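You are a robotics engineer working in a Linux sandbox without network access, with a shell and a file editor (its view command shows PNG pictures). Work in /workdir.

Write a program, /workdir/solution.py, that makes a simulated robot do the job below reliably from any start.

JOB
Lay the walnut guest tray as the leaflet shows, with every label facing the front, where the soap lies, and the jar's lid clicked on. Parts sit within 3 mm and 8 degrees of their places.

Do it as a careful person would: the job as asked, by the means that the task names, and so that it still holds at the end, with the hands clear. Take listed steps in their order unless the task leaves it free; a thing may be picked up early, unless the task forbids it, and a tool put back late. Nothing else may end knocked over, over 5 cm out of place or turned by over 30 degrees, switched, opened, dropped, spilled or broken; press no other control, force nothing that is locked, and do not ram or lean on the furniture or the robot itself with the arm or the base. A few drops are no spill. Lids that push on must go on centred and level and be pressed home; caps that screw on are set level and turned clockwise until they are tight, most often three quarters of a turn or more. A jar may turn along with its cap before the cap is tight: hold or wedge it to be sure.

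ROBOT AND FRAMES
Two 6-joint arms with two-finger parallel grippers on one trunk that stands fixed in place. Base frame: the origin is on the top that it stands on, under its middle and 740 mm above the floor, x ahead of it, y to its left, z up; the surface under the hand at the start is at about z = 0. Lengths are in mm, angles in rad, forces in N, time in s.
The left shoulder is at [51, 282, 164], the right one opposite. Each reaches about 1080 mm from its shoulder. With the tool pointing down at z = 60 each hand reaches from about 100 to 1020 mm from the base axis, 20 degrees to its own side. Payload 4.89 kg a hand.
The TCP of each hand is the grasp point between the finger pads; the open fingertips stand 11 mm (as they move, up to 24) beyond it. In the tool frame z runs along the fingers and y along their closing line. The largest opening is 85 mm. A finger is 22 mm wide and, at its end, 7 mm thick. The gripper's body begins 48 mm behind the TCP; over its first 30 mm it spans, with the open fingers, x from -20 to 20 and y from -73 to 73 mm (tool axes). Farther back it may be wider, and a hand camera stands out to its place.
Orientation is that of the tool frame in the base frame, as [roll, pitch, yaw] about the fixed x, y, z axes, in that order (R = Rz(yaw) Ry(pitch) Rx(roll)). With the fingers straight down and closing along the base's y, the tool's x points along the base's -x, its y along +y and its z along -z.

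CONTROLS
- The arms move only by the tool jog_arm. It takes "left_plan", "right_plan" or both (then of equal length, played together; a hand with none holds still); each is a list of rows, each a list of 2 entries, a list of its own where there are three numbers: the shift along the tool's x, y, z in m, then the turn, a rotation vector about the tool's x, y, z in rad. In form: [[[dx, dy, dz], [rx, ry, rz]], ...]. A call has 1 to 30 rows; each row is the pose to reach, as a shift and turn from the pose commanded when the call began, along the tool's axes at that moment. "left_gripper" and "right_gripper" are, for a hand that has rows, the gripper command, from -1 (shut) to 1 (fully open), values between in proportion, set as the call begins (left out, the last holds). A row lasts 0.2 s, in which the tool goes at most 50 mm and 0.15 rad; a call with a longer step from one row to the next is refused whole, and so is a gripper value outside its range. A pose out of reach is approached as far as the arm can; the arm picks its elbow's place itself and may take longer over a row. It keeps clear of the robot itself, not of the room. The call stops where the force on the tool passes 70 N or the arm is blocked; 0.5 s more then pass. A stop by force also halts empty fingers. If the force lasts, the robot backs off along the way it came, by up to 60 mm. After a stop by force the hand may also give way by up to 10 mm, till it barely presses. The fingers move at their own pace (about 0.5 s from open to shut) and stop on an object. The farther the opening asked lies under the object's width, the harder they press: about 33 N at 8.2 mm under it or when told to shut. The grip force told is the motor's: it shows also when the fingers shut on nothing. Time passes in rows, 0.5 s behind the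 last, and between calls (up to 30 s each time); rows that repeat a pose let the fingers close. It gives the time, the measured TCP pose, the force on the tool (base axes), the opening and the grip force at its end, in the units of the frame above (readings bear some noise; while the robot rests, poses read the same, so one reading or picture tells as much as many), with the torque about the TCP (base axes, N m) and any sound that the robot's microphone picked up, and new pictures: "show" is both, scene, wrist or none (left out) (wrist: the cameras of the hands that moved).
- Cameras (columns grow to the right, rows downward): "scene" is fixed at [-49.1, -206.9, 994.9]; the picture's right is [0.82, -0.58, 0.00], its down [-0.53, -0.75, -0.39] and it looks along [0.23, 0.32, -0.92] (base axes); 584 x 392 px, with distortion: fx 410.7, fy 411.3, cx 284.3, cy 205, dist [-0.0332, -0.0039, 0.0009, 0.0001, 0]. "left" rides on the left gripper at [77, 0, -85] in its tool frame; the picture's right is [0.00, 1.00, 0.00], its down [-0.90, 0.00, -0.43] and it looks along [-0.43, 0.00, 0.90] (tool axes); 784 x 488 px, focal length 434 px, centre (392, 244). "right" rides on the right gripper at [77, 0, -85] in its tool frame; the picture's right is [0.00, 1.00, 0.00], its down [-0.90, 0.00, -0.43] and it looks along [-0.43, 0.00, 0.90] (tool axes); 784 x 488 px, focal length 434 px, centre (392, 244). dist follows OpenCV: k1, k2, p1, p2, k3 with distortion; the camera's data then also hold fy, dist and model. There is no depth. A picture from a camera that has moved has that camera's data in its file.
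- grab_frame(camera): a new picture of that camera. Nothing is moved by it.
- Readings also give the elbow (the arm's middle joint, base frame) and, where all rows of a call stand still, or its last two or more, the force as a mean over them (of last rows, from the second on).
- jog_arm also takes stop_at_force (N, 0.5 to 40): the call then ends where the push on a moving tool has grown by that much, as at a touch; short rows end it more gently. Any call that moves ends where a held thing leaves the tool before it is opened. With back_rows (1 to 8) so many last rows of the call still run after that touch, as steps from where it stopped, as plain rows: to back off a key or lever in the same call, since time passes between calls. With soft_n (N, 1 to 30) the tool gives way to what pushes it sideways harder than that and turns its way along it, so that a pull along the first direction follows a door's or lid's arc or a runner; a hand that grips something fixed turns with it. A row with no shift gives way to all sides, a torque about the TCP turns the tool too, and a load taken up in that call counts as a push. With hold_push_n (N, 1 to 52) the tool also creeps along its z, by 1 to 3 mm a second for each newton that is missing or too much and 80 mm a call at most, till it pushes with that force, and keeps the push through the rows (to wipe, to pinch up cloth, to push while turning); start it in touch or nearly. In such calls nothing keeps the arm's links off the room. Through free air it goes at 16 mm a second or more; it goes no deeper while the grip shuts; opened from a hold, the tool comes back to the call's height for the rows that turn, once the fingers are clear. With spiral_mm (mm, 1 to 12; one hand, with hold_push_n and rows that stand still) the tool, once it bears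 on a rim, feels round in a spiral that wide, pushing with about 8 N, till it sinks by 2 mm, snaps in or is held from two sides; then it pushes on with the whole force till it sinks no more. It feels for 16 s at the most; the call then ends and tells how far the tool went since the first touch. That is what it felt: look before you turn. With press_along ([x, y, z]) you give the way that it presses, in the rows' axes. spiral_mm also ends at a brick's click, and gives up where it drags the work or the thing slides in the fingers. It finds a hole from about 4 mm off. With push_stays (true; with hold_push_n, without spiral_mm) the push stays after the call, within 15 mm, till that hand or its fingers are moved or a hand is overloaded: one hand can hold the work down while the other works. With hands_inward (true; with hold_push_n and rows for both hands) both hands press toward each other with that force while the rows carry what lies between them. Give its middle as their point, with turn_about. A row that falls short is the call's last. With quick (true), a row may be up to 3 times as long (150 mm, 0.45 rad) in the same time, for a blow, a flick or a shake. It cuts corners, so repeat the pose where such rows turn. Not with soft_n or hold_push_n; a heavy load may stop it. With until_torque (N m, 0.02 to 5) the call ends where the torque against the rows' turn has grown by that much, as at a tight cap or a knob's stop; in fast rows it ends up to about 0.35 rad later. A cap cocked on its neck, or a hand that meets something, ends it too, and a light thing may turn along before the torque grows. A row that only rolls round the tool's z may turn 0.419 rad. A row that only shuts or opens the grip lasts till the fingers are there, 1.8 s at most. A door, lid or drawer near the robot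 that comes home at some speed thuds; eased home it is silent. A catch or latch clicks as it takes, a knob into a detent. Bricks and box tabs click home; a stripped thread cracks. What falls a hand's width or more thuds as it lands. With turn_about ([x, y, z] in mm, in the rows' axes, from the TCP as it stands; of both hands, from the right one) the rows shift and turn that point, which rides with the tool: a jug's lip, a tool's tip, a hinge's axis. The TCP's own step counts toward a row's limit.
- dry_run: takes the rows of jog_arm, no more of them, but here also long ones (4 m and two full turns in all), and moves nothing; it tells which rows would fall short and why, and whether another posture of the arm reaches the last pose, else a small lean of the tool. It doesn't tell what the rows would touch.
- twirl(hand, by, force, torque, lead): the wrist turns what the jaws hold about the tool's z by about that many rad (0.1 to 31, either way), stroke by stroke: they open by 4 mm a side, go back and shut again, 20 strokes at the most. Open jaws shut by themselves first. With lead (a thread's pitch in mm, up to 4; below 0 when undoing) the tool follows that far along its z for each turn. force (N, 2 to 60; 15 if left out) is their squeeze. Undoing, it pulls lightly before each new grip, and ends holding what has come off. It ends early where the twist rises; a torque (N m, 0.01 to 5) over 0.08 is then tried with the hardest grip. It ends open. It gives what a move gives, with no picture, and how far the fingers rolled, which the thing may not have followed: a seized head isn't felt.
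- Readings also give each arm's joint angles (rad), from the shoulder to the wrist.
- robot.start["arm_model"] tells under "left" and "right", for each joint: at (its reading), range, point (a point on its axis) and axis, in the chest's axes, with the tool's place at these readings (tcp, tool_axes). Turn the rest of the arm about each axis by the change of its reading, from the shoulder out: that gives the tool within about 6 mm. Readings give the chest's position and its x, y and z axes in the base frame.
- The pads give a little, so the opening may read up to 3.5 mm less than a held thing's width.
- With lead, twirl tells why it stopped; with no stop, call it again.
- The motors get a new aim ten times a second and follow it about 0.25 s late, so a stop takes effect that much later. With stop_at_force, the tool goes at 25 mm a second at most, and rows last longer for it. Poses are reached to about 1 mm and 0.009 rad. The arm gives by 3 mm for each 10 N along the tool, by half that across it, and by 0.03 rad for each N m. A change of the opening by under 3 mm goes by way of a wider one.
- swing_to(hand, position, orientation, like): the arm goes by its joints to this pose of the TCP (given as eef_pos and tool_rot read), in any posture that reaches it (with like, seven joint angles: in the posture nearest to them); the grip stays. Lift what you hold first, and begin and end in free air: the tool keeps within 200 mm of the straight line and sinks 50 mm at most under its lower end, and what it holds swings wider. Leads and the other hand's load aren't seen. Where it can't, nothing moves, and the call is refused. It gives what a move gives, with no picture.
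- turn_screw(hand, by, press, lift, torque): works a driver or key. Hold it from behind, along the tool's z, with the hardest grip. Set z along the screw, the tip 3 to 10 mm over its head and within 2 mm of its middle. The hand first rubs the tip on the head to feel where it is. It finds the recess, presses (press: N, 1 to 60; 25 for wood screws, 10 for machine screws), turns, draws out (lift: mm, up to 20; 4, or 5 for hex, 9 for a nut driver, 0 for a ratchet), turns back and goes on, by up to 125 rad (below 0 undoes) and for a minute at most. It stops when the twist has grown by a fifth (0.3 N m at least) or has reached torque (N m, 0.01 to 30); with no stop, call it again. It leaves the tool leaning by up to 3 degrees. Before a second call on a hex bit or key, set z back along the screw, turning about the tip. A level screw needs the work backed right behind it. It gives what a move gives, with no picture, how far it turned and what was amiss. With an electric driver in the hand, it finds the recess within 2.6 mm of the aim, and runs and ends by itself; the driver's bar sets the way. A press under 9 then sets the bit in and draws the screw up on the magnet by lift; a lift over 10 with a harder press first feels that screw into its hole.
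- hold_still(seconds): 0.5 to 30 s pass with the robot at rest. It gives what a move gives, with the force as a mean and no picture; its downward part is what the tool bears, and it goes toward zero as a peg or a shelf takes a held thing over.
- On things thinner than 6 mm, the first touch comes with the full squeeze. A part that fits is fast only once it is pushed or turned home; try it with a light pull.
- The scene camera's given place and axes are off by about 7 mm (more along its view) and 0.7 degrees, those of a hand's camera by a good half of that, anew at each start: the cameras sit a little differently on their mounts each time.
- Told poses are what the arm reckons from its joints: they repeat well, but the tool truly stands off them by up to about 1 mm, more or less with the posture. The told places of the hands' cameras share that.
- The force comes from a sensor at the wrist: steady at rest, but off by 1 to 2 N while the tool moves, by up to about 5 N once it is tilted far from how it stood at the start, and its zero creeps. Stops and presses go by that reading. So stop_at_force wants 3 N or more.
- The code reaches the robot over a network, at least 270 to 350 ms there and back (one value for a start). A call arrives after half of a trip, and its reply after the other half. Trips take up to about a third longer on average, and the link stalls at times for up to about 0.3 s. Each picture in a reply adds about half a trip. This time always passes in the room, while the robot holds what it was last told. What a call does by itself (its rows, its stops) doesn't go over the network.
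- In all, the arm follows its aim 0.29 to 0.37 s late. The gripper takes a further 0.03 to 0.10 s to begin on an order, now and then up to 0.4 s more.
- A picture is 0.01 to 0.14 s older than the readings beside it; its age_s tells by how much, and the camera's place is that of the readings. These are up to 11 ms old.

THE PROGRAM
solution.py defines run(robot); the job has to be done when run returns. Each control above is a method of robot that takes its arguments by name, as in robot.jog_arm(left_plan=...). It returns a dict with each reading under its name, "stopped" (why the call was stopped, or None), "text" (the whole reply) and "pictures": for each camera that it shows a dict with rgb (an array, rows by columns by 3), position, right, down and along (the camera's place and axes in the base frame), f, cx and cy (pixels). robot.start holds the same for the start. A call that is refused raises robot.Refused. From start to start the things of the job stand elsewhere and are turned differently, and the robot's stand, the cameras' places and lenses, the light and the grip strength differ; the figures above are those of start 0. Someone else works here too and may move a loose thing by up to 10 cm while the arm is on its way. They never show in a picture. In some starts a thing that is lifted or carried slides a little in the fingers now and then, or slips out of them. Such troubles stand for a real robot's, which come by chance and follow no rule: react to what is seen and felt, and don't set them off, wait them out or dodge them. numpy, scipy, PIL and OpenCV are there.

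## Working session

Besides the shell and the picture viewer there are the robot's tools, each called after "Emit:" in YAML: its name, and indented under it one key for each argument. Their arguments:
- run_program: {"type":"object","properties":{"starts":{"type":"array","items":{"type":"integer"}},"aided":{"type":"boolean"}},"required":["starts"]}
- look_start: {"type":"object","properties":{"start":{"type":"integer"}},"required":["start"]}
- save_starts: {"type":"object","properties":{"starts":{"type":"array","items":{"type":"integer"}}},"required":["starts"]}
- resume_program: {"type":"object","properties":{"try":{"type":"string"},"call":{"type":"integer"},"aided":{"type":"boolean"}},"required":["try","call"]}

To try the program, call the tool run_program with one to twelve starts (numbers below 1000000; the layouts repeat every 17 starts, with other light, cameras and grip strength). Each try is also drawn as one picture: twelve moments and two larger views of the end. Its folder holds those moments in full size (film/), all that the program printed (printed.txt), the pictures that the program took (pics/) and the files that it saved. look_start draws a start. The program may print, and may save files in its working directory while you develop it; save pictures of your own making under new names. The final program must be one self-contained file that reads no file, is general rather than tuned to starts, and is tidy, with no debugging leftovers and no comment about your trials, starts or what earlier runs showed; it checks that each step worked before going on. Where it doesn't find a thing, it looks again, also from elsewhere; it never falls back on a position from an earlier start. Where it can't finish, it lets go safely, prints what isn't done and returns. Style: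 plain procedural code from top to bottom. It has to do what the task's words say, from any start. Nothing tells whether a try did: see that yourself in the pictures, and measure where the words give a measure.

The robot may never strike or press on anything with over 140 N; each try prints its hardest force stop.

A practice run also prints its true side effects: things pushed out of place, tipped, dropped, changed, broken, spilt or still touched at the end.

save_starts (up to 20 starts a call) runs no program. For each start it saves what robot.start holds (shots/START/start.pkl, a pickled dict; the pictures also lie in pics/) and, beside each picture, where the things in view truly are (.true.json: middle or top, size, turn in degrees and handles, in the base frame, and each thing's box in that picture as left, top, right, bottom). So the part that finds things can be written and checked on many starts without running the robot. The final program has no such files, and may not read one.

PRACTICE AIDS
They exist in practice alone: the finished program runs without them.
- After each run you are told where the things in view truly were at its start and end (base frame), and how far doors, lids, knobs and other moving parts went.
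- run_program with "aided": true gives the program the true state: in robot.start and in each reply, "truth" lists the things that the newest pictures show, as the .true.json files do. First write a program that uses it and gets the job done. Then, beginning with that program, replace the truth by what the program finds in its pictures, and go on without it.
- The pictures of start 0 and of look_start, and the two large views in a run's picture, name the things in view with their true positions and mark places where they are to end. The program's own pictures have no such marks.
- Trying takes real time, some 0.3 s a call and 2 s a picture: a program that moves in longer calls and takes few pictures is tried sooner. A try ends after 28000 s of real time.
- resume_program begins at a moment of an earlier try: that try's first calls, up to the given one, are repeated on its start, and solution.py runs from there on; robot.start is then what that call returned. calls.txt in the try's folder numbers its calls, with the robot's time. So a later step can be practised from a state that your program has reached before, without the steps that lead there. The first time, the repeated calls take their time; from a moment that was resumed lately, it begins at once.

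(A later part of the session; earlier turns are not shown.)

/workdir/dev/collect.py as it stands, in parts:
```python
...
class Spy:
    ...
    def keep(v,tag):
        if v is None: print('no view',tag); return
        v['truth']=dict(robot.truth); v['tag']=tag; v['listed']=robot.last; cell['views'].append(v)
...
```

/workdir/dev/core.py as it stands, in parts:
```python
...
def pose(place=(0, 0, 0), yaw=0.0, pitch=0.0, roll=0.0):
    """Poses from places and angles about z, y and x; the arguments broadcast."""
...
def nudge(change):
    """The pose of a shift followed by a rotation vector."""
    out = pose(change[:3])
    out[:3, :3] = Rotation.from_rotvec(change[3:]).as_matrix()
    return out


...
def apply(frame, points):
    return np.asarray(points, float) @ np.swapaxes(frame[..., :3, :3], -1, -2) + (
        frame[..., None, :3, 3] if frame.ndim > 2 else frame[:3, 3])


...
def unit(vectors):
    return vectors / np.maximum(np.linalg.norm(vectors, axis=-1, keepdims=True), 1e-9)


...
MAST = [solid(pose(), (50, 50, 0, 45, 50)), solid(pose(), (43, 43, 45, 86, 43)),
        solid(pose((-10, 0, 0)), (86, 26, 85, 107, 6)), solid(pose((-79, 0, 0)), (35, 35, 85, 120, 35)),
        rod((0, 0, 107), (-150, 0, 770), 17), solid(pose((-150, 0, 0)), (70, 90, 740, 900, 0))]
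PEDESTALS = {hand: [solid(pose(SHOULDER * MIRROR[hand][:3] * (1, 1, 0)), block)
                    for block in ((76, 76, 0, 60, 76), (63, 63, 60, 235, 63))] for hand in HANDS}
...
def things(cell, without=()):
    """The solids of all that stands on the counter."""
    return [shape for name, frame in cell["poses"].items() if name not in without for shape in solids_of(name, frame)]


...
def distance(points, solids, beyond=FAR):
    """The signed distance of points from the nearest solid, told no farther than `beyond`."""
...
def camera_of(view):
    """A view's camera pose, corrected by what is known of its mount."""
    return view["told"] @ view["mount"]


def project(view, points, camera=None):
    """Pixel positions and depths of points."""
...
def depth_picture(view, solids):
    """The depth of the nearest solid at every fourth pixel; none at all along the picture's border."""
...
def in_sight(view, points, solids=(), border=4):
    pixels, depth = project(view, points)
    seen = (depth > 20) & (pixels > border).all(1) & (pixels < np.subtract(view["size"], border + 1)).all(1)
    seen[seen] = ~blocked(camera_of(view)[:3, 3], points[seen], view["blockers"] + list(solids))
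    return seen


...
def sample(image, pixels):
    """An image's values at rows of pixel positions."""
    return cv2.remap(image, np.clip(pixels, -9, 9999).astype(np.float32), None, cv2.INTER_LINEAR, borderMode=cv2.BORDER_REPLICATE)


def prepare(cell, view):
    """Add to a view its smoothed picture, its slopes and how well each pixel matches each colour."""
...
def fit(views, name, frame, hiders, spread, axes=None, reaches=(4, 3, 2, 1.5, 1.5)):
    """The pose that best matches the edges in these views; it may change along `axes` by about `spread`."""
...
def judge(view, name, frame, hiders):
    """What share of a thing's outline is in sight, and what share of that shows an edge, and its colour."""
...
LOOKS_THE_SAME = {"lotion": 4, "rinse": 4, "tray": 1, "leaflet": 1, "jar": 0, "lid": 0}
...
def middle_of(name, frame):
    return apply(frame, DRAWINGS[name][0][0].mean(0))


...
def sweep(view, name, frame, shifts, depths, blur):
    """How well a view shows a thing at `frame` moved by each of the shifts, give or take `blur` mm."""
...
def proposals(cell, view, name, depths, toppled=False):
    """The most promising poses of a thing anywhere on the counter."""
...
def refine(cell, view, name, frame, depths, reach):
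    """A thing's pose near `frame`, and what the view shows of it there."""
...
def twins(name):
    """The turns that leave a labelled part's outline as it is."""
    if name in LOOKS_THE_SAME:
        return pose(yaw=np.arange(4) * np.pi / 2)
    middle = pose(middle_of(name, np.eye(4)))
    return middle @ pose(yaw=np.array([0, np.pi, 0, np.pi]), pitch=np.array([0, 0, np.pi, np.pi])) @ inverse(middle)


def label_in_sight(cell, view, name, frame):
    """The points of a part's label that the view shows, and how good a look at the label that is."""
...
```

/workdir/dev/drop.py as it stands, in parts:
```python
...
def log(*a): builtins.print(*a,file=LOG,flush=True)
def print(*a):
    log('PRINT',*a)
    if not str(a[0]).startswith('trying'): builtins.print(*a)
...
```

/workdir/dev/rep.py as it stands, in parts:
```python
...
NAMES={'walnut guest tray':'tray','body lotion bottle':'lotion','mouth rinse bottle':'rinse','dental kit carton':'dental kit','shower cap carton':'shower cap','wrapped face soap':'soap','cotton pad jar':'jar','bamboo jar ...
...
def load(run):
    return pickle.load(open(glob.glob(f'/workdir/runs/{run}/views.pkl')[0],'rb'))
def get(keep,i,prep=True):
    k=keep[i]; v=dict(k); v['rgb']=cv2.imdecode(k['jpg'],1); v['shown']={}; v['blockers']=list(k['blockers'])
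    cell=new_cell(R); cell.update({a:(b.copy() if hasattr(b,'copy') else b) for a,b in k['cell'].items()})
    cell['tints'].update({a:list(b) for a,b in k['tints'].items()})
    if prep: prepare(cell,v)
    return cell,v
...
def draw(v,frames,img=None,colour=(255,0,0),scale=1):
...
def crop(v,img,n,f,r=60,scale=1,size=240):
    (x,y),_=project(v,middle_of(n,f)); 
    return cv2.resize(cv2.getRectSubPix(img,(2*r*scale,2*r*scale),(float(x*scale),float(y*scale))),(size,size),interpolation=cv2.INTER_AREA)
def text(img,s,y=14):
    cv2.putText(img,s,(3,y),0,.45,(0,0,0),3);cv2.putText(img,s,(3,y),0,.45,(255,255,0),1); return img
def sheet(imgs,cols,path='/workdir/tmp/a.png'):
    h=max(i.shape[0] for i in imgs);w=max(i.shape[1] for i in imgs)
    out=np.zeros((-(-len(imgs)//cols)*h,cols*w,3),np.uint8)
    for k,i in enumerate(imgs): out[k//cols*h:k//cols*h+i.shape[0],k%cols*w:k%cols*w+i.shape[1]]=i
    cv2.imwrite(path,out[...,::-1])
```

View /workdir/tmp/a.png

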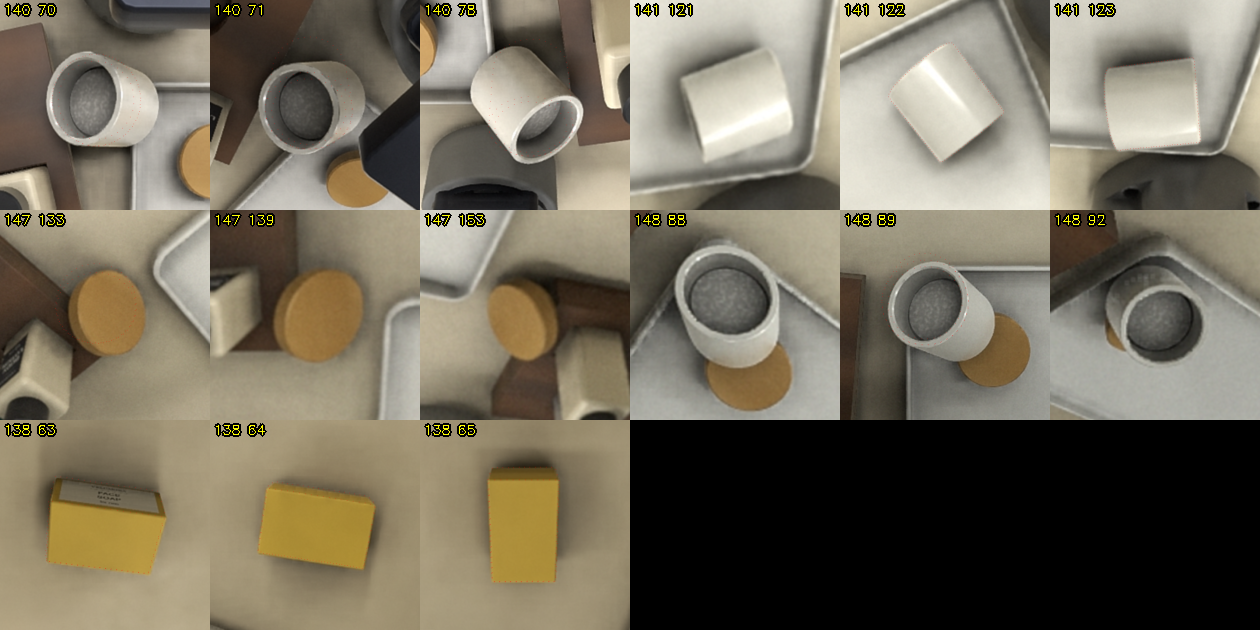

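```bash
cd /workdir && cat > tmp/tumble.py <<'E'
import sys; sys.path.insert(0,'/workdir/dev')
from rep import *
import time
def attitudes(name):
    sides = LOOKS_THE_SAME.get(name, 2)
    index = np.arange(40 if sides == 2 else 80)
    spins = pose(yaw=np.arange(16 // sides if sides else 1) * np.pi / 8)
    return (pose(yaw=2.4 * index, pitch=np.arccos(1 - (index + 0.5) / 40))[:, None] @ spins).reshape(-1, 4, 4)
def cube(count):
    return np.mgrid[-count:count + 1, -count:count + 1, -count:count + 1].reshape(3, -1).T
def tumble(cell, views, name, middle):
    hiders, centred = things(cell, [name]), pose(-middle_of(name, np.eye(4)))
    depths = [depth_picture(view, view["blockers"] + hiders) for view in views]
    def ranked(frames, step, count):
        shifts = cube(count) * step
        scores = np.array([sum(sweep(view, name, frame @ centred, shifts, depth, 0.7 * step) for view, depth in zip(views, depths))
                           for frame in frames])
        return [pose(shifts[scores[k].argmax()]) @ frames[k] for k in np.argsort(-scores.max(1))]
    found=[]
    for frame in ranked(pose(middle) @ attitudes(name), 6.0, 3)[:8]:
        for step in (3.5, 2.0):
            frame = ranked([frame @ nudge(np.r_[0, 0, 0, turn * step / 20]) for turn in cube(1)], step, 1)[0]
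        frame = fit(views, name, frame @ centred, hiders, (8, 8, 8, 0.3, 0.3, 0.3), None, (6, 5, 4, 3, 2, 2, 1.5))
        J=np.array([judge(view, name, frame, hiders) for view in views])
        S=np.mean([sweep(view,name,frame,np.zeros((1,3)),d,1.0)[0] for view,d in zip(views,depths)])
        found.append((frame,J[:,0].mean(),*np.average(J[:,1:],0,J[:,0]+1e-6),S))
    return found
if __name__=='__main__':
  imgs=[]
  for spec in sys.argv[1:]:
    run,name,ids=spec.split(':'); keep=load(run); last=None; ids=eval(ids); V=[]
    for i in range(len(keep)):
        t=[t for t in keep[i]['truth'] or [] if NAMES.get(t['name'])==name]
        last=t[0] if t else last
        if i not in ids or len(V)>=3: continue
        cell,v=get(keep,i); c=np.array(last['centre'])
        if in_sight(v,c[None],things(cell,[name]),border=30)[0] and np.linalg.norm(camera_of(v)[:3,3]-c)<(600 if len(ids)<5 else 400): V.append(v); cc=cell; tr=last
    t=time.time(); found=tumble(cc,V,name,np.array(tr['centre'])+(8,-7,-5))
    print(run,name,tr['centre'],'tilt',tr['tilt'],'views',len(V),'time',round(time.time()-t,1))
    found.sort(key=lambda x:-x[-1]); prev=[]
    for f,*r in found:
        if any(abs(f[:3,2]@p[:3,2]-1)<.01 for p in prev): continue
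        prev.append(f); print('   ',middle_of(name,f).round(1),round(np.degrees(np.arccos(f[2,2]))),np.round(r,2))
    for v in V:
        f=found[0][0]; d=np.linalg.norm(camera_of(v)[:3,3]-f[:3,3])
        imgs.append(text(crop(v,draw(v,{name:f},scale=3),name,f,int(434*60/d),3,210),run[-3:]))
  sheet(imgs,6)
E
python tmp/tumble.py "027_start140:jar:range(69,100)" "027_start141:jar:range(121,130)" "027_start147:lid:range(132,180)" "027_start148:jar:range(88,140)" "027_start141:dental kit:[72,73,74]" "027_start140:rinse:[27,28,29]" "027_start139:lotion:[24,25,26]" "027_start138:jar:[78,79,80]"
```

```text
027_start140 jar [95.0, -27.0, 31.0] tilt 32 views 3 time 2.3
    [ 94.8 -27.1  30.9] 31 [1.   0.9  0.71 1.4 ]
    [ 94.8 -27.1  31.1] 148 [1.   0.9  0.71 1.04]
    [101.1 -28.6  25.8] 26 [0.99 0.4  0.67 0.99]
    [ 96.1 -25.6  35.2] 134 [0.98 0.48 0.61 0.9 ]
    [103.  -27.9  28.9] 103 [1.   0.32 0.58 0.83]
    [100.6 -29.3  25.4] 89 [0.91 0.37 0.51 0.79]
027_start141 jar [106.0, 286.0, 27.0] tilt 90 views 3 time 2.3
    [105.6 286.4  27.1] 89 [1.   0.88 0.98 1.06]
    [105.6 286.4  27. ] 91 [1.   0.88 0.98 1.06]
    [108.1 287.1  27.5] 83 [1.   0.62 0.92 0.94]
    [107.3 286.5  20.3] 95 [0.84 0.36 0.96 0.75]
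    [105.9 284.9  21.4] 107 [0.8  0.3  0.96 0.74]
    [111.5 279.9  36.8] 90 [1.   0.24 0.86 0.67]
027_start147 lid [181.0, 1.0, 19.0] tilt 51 views 3 time 2.5
    [179.6   3.2  22.8] 129 [1.   0.47 0.72 1.26]
    [180.6   2.1  21.3] 140 [1.   0.5  0.7  1.22]
    [181.8   1.4  20.2] 145 [0.99 0.33 0.61 0.99]
027_start148 jar [196.0, -62.0, 35.0] tilt 39 views 3 time 2.6
    [196.2 -60.5  34.2] 37 [0.98 0.67 0.9  1.33]
    [200.7 -61.9  34. ] 35 [0.97 0.46 0.91 1.14]
    [202.2 -56.7  31.2] 22 [0.92 0.48 0.8  1.06]
    [201.6 -60.7  36.1] 97 [0.99 0.39 0.81 0.86]
    [197.3 -58.4  42.7] 64 [1.   0.42 0.76 0.82]
027_start141 dental kit [200.0, 63.0, 34.0] tilt 100 views 3 time 5.1
    [200.6  63.5  35.1] 100 [0.99 1.   0.79 1.56]
    [200.6  63.5  35.1] 80 [0.99 0.99 0.79 1.51]
027_start140 rinse [257.0, -146.0, 15.0] tilt 90 views 3 time 5.0
    [ 264.7 -146.3   14.1] 90 [1.   0.84 0.76 1.51]
    [ 264.6 -146.2   14.1] 91 [1.   0.66 0.6  1.22]
027_start139 lotion [134.0, 126.0, 45.0] tilt 0 views 1 time 1.7
    [134.1 122.4  35. ] 5 [1.   0.82 0.41 1.08]
    [140.8 121.7  26.8] 10 [0.79 0.63 0.46 0.99]
    [136.1 101.9  19.8] 30 [0.74 0.59 0.53 0.95]
    [140.3 114.5  55.3] 19 [1.   0.63 0.27 0.88]
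027_start138 jar [137.0, 158.0, 27.0] tilt 0 views 3 time 2.6
    [137.  159.4  26.6] 3 [1.   0.78 0.96 1.19]
    [137.9 154.2  26.1] 11 [0.97 0.54 0.98 1.05]
    [131.1 161.2  32. ] 21 [1.   0.47 0.97 1.04]
    [143.7 163.   28.2] 19 [0.97 0.49 0.96 0.97]
```

View /workdir/tmp/a.png

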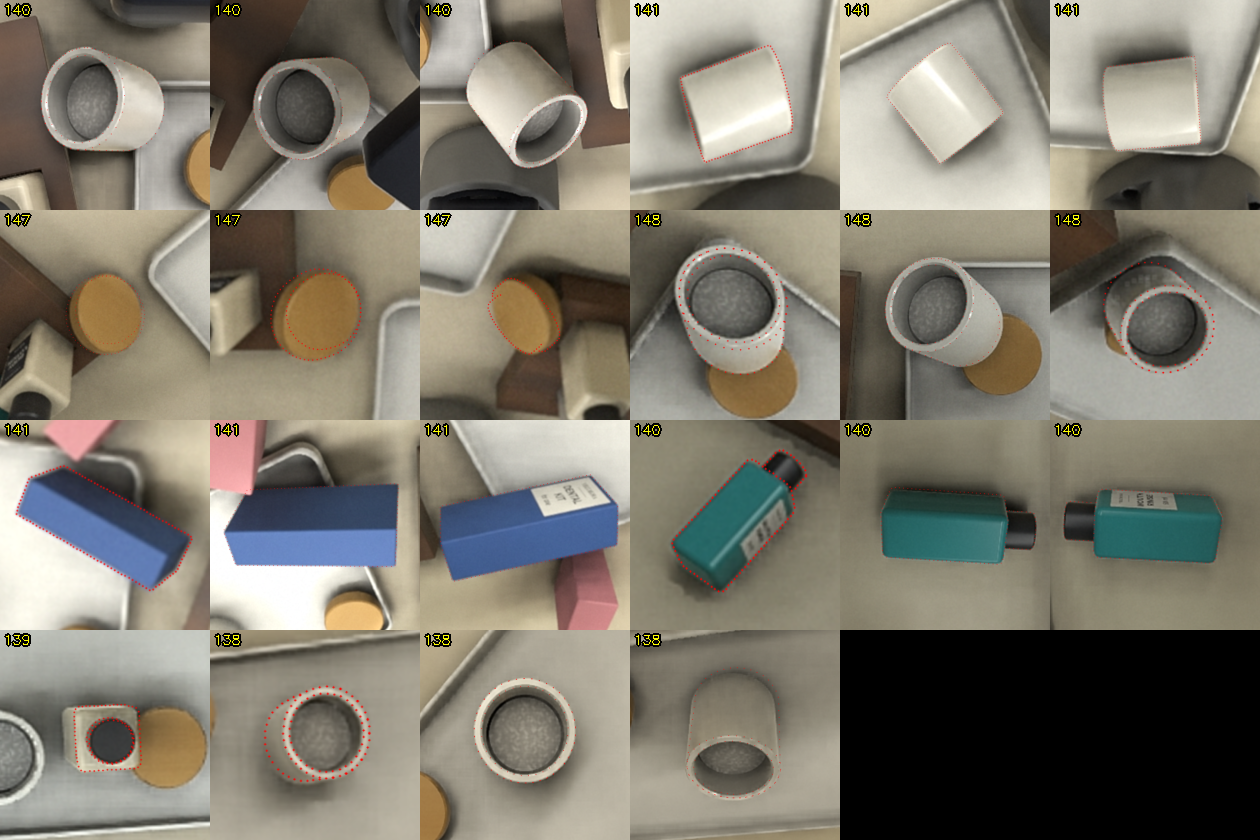

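```bash
cd /workdir && cat > tmp/f4.py <<'E'
import sys; sys.path.insert(0,'/workdir/dev')
from rep import *
_lw=core.lying_ways
core.lying_ways=lambda n:_lw(n)+([(pose(roll=np.pi),0)] if n=='jar' else [(pose(pitch=np.pi/2),1)] if n=='lid' else [])
for spec in sys.argv[1:]:
    run,name,ids=spec.split(':'); keep=load(run); last=None; ids=eval(ids); rows=[]
    for i in range(len(keep)):
        t=[t for t in keep[i]['truth'] or [] if NAMES.get(t['name'])==name]
        last=t[0] if t else last
        if i not in ids: continue
        cell,v=get(keep,i); c=np.array(last['centre']); cell['poses'].pop(name,None); cell['fallen'][name]=np.eye(4)
        hid=things(cell); vis=in_sight(v,c[None]+(0,0,15),hid,border=20)[0]; d=np.linalg.norm(camera_of(v)[:3,3]-c)
        depths=depth_picture(v,v['blockers']+hid); S=[]
        taken=things(cell,['tray','supply'])+MAST+PEDESTALS['left']+PEDESTALS['right']
        for f in proposals(cell,v,name,depths)+proposals(cell,v,name,depths,True):
            if distance(middle_of(name,f),taken)<0: continue
            s=refine(cell,v,name,f,depths,4.8); j=judge(v,name,s['fitted'],hid)
            if j[0]<.4: continue
            S.append((np.linalg.norm(middle_of(name,f)-c)<25,sweep(v,name,f,np.zeros((1,3)),depths,2.8)[0],j[1],j[2],s['merit']))
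        b=lambda ok,k:max([s[k] for s in S if s[0]==ok],default=0)
        rows.append(f"{i}{'' if vis and d<700 else '-'} {b(True,1):.2f}/{b(False,1):.2f} m{b(True,4):.2f}/{b(False,4):.2f}")
    print(run,name,' | '.join(rows),flush=True)
E
(timeout 560 python tmp/f4.py "027_start139:jar:range(88,112,2)" "027_start140:jar:range(69,100,3)" "027_start139:lotion:[24,25,26]" > tmp/o0.txt 2>&1 &  timeout 560 python tmp/f4.py "027_start141:jar:range(121,124)" "027_start147:lid:range(132,170,4)" "027_start148:jar:range(88,135,4)" "027_start138:lotion:[24,25,26]" > tmp/o1.txt 2>&1; wait); cat tmp/o0.txt tmp/o1.txt; grep -n "DROPPED jar" -A6 runs/027_start139/log.txt | cut -c1-100
```

```text
027_start139 jar 88- 0.00/0.77 m0.00/0.62 | 90 1.12/1.10 m1.11/1.02 | 92- 0.00/1.09 m0.00/0.92 | 94- 0.00/0.78 m0.00/0.91 | 96- 0.00/0.87 m0.00/0.61 | 98- 0.00/1.01 m0.00/0.84
027_start140 jar 69 1.19/0.78 m1.02/0.90 | 72 1.23/1.14 m0.88/0.93 | 75 1.13/0.76 m1.04/0.58 | 78 1.14/1.05 m0.70/1.12 | 81 1.06/1.00 m1.20/0.91 | 84- 0.00/1.08 m0.00/0.92 | 87- 0.00/0.96 m0.00/1.05 | 90- 0.00/0.97 m0.00/0.76 | 93- 0.00/0.94 m0.00/1.07 | 96 1.24/0.72 m0.93/0.70 | 99- 0.00/1.01 m0.00/1.06
027_start139 lotion 24 0.77/0.73 m1.35/0.65 | 25- 0.00/0.84 m0.00/0.91 | 26- 0.00/0.56 m0.00/0.82
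027_start141 jar 121 1.07/1.02 m1.48/1.02 | 122 0.53/0.97 m0.66/0.96 | 123 1.24/0.83 m1.48/0.67
027_start147 lid 132 1.20/0.43 m1.24/0.50 | 136 1.13/0.65 m1.08/0.68 | 140 1.63/0.00 m1.25/0.00 | 144- 0.00/0.50 m0.00/0.62 | 148- 0.00/0.00 m0.00/0.00 | 152 1.33/0.74 m1.29/0.85 | 156 1.14/0.00 m1.22/0.00 | 160 0.94/0.90 m0.88/0.78 | 164 1.12/0.00 m1.21/0.00 | 168 1.02/0.64 m0.98/0.74
027_start148 jar 88 1.22/1.09 m1.23/0.94 | 92 1.06/1.09 m1.01/0.84 | 96- 0.00/0.87 m0.00/0.97 | 100 1.11/1.11 m0.96/0.78 | 104- 0.00/0.78 m0.00/0.96 | 108 1.06/0.91 m1.22/0.81 | 112 1.12/1.05 m1.13/0.80 | 116 1.18/0.92 m1.11/0.73 | 120- 0.99/1.05 m0.97/1.09 | 124- 0.00/0.89 m0.00/0.72 | 128- 0.00/0.95 m0.00/0.78 | 132 1.24/1.09 m1.14/0.87
027_start138 lotion 24 1.11/0.77 m1.28/0.85 | 25 1.24/0.90 m1.32/0.86 | 26 1.13/0.92 m1.33/0.83
183:  DROPPED jar [151.83 -36.56 131.2 ]
184-  LOSE jar [151.83 -36.56 131.2 ]
185-PRINT trying again: the jar slipped out of the fingers
186- recover ->  | call 407 clock 1052.1 cpu 0
187-      view 80  r [] letrsuli MOVED lid[-24.  38.   0.]
188-      view 81  r [] tr
189-      view 82  r [] trsuli
```

```bash
cd /workdir && cat > tmp/t6.py <<'E'
import sys; sys.path.insert(0,'/workdir/dev')
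from rep import *
imgs=[]; out=[]
for run in sorted(glob.glob('runs/02[367]_start*')):
    keep=load(run[5:]); n=0
    for i,k in enumerate(keep):
        if k['stack'][-1:]!=['examine'] or k['camera']=='scene': continue
        t=[t for t in k['truth'] or [] if 'soap' in t['name']]
        if not t or t[0]['tilt'] not in (0,180) or 'soap' in k['cell']['placed'] or 'soap' not in k['cell']['poses']: continue
        cell,v=get(keep,i,False); f=cell['poses']['soap']; T=pose(np.array(t[0]['centre'])-(0,0,15),np.radians(t[0]['yaw']+t[0]['tilt']))
        if np.linalg.norm(f[:3,3]-T[:3,3])>6 or np.linalg.norm(camera_of(v)[:3,3]-f[:3,3])>400: continue
        f=max(f@twins('soap')[:2],key=lambda g:g[:3,1]@T[:3,1])
        if label_in_sight(cell,v,'soap',f)[1]<.6: continue
        prepare(cell,v); f=fit([v],'soap',f,things(cell,['soap']),(4,4,2,.01,.01,.1))
        z,x=np.mgrid[34:-4:-.25,-32:32:.25]
        P=apply(f,np.stack([x,x*0-18,z],-1).reshape(-1,3)); px=project(v,P)[0].reshape(*x.shape,2)
        facing=unit(camera_of(v)[:3,3]-f[:3,3])@-f[:3,1]
        imgs.append(text(sample(v['rgb'],px).copy(),f"{run[-3:]} {i} t{t[0]['tilt']} f{facing:.2f}"))
        out.append((run,i,t[0]['tilt'],facing,sample(v['rgb'].astype(np.float32),px)))
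pickle.dump(out,open('tmp/soap.pkl','wb')); print(len(imgs)); sheet(imgs[:25],5)
E
timeout 500 python tmp/t6.py
```

```text
35
```

View /workdir/tmp/a.png

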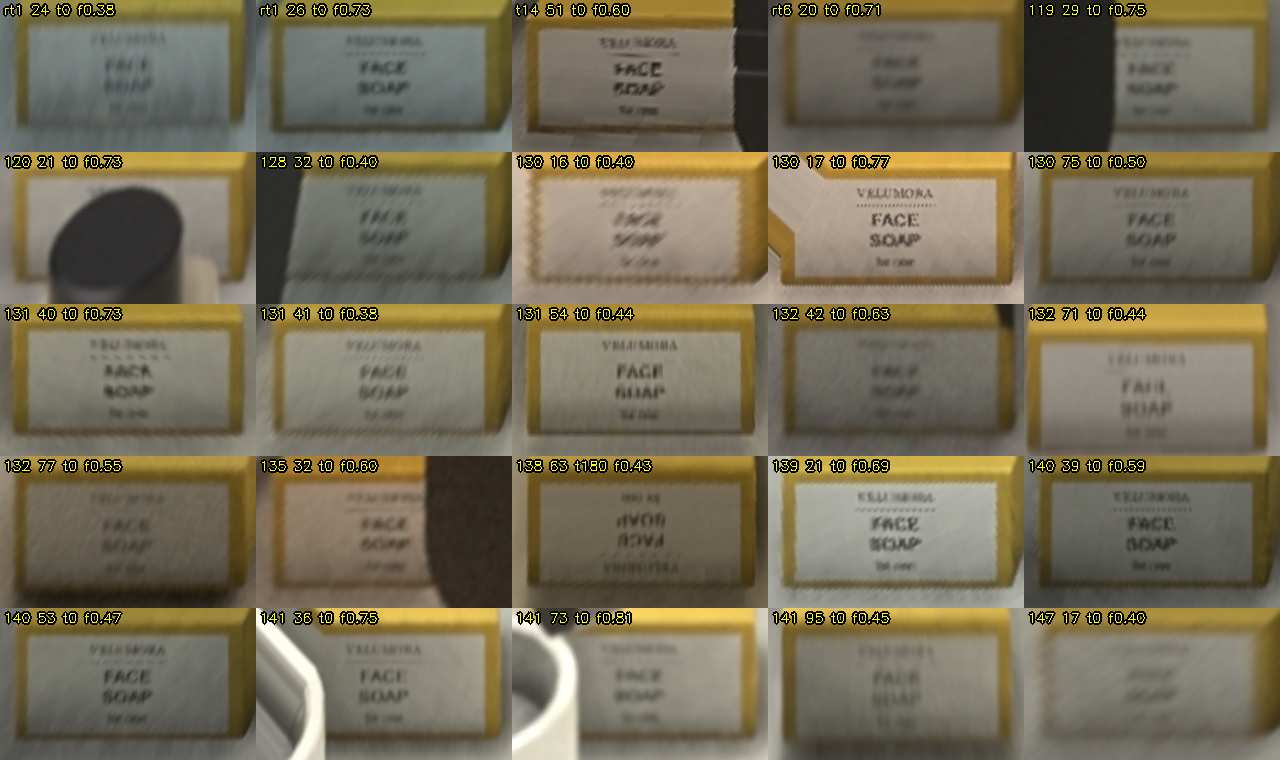

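```bash
cd /workdir && cat > tmp/t7.py <<'E'
import pickle,numpy as np,cv2
out=pickle.load(open('tmp/soap.pkl','rb'))
z,x=np.mgrid[34:-4:-.25,-32:32:.25]
R=[]
for run,i,t,facing,img in out:
    g=np.log(img[...,1]+1)
    def ink(zlo,zhi,a,b):
        m=(z>zlo)&(z<zhi); return (g[m&(abs(x)>12)&(abs(x)<16)].mean()-g[m&(abs(x)>=a)&(abs(x)<b)].mean())
    top,bot=ink(19.5,25.5,6.5,10),ink(4.5,10.5,6.5,10)
    # template correlation
    sel=(z>4)&(z<26)&(abs(x)<15); G=g[sel].reshape(-1,sel.any(0).sum()); Z=z[sel].reshape(G.shape); X=x[sel].reshape(G.shape)
    inkm=np.percentile(G,80,axis=1)[:,None]-G
    def T(X,Z): return sum(w*(abs(X)<h)*np.exp(-((Z-c)/1.8)**2) for h,c,w in((10,23.5,.7),(6,17,1),(6.5,11.8,1),(5,6.6,.6)))
    c=[max(np.corrcoef(inkm.ravel(),T(X+a,15+s*(Z-15)+b).ravel())[0,1] for a in(-2,-1,0,1,2) for b in(-1.5,-.75,0,.75,1.5)) for s in(1,-1)]
    R.append(f"{run[-3:]}/{i} t{t} {top:.3f} {bot:.3f} c{c[0]:.2f} {c[1]:.2f}")
for k in range(0,len(R),3): print(' | '.join(R[k:k+3]))
E
python tmp/t7.py
```

```text
rt1/24 t0 0.050 -0.032 c0.81 0.65 | rt1/26 t0 0.103 -0.027 c0.80 0.66 | t14/51 t0 0.109 -0.013 c0.70 0.56
rt6/20 t0 0.056 -0.000 c0.89 0.77 | 119/29 t0 -0.456 -0.470 c-0.13 -0.16 | 120/21 t0 0.686 0.433 c0.34 0.23
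128/32 t0 0.066 -0.015 c0.81 0.68 | 130/16 t0 0.082 0.034 c0.78 0.69 | 130/17 t0 0.082 0.005 c0.66 0.55
130/75 t0 0.079 0.002 c0.80 0.66 | 131/40 t0 0.094 -0.009 c0.79 0.65 | 131/41 t0 0.073 -0.019 c0.83 0.66
131/54 t0 0.071 0.005 c0.76 0.60 | 132/42 t0 0.071 0.034 c0.82 0.73 | 132/71 t0 0.044 0.038 c0.41 0.55
132/77 t0 0.068 0.013 c0.80 0.68 | 135/32 t0 -0.458 -0.460 c-0.09 -0.11 | 138/63 t180 -0.001 0.087 c0.62 0.78
139/21 t0 0.090 -0.010 c0.76 0.62 | 140/39 t0 0.095 0.003 c0.76 0.62 | 140/53 t0 0.065 -0.019 c0.77 0.61
141/36 t0 0.056 0.060 c0.59 0.57 | 141/73 t0 0.037 0.005 c0.67 0.62 | 141/95 t0 0.050 -0.009 c0.65 0.60
147/17 t0 0.055 0.012 c0.83 0.73 | 147/42 t0 0.060 0.001 c0.90 0.72 | 147/43 t0 0.065 -0.003 c0.87 0.74
147/51 t0 0.063 -0.605 c-0.07 -0.19 | 147/67 t0 0.077 -0.001 c0.87 0.72 | 147/68 t0 0.074 -0.017 c0.89 0.69
147/81 t0 0.106 0.000 c0.62 0.50 | 147/86 t0 0.060 -0.001 c0.84 0.68 | 148/63 t0 0.074 0.013 c0.52 0.42
148/64 t0 0.085 0.007 c0.43 0.38 | 148/72 t0 0.035 0.067 c0.70 0.46
```

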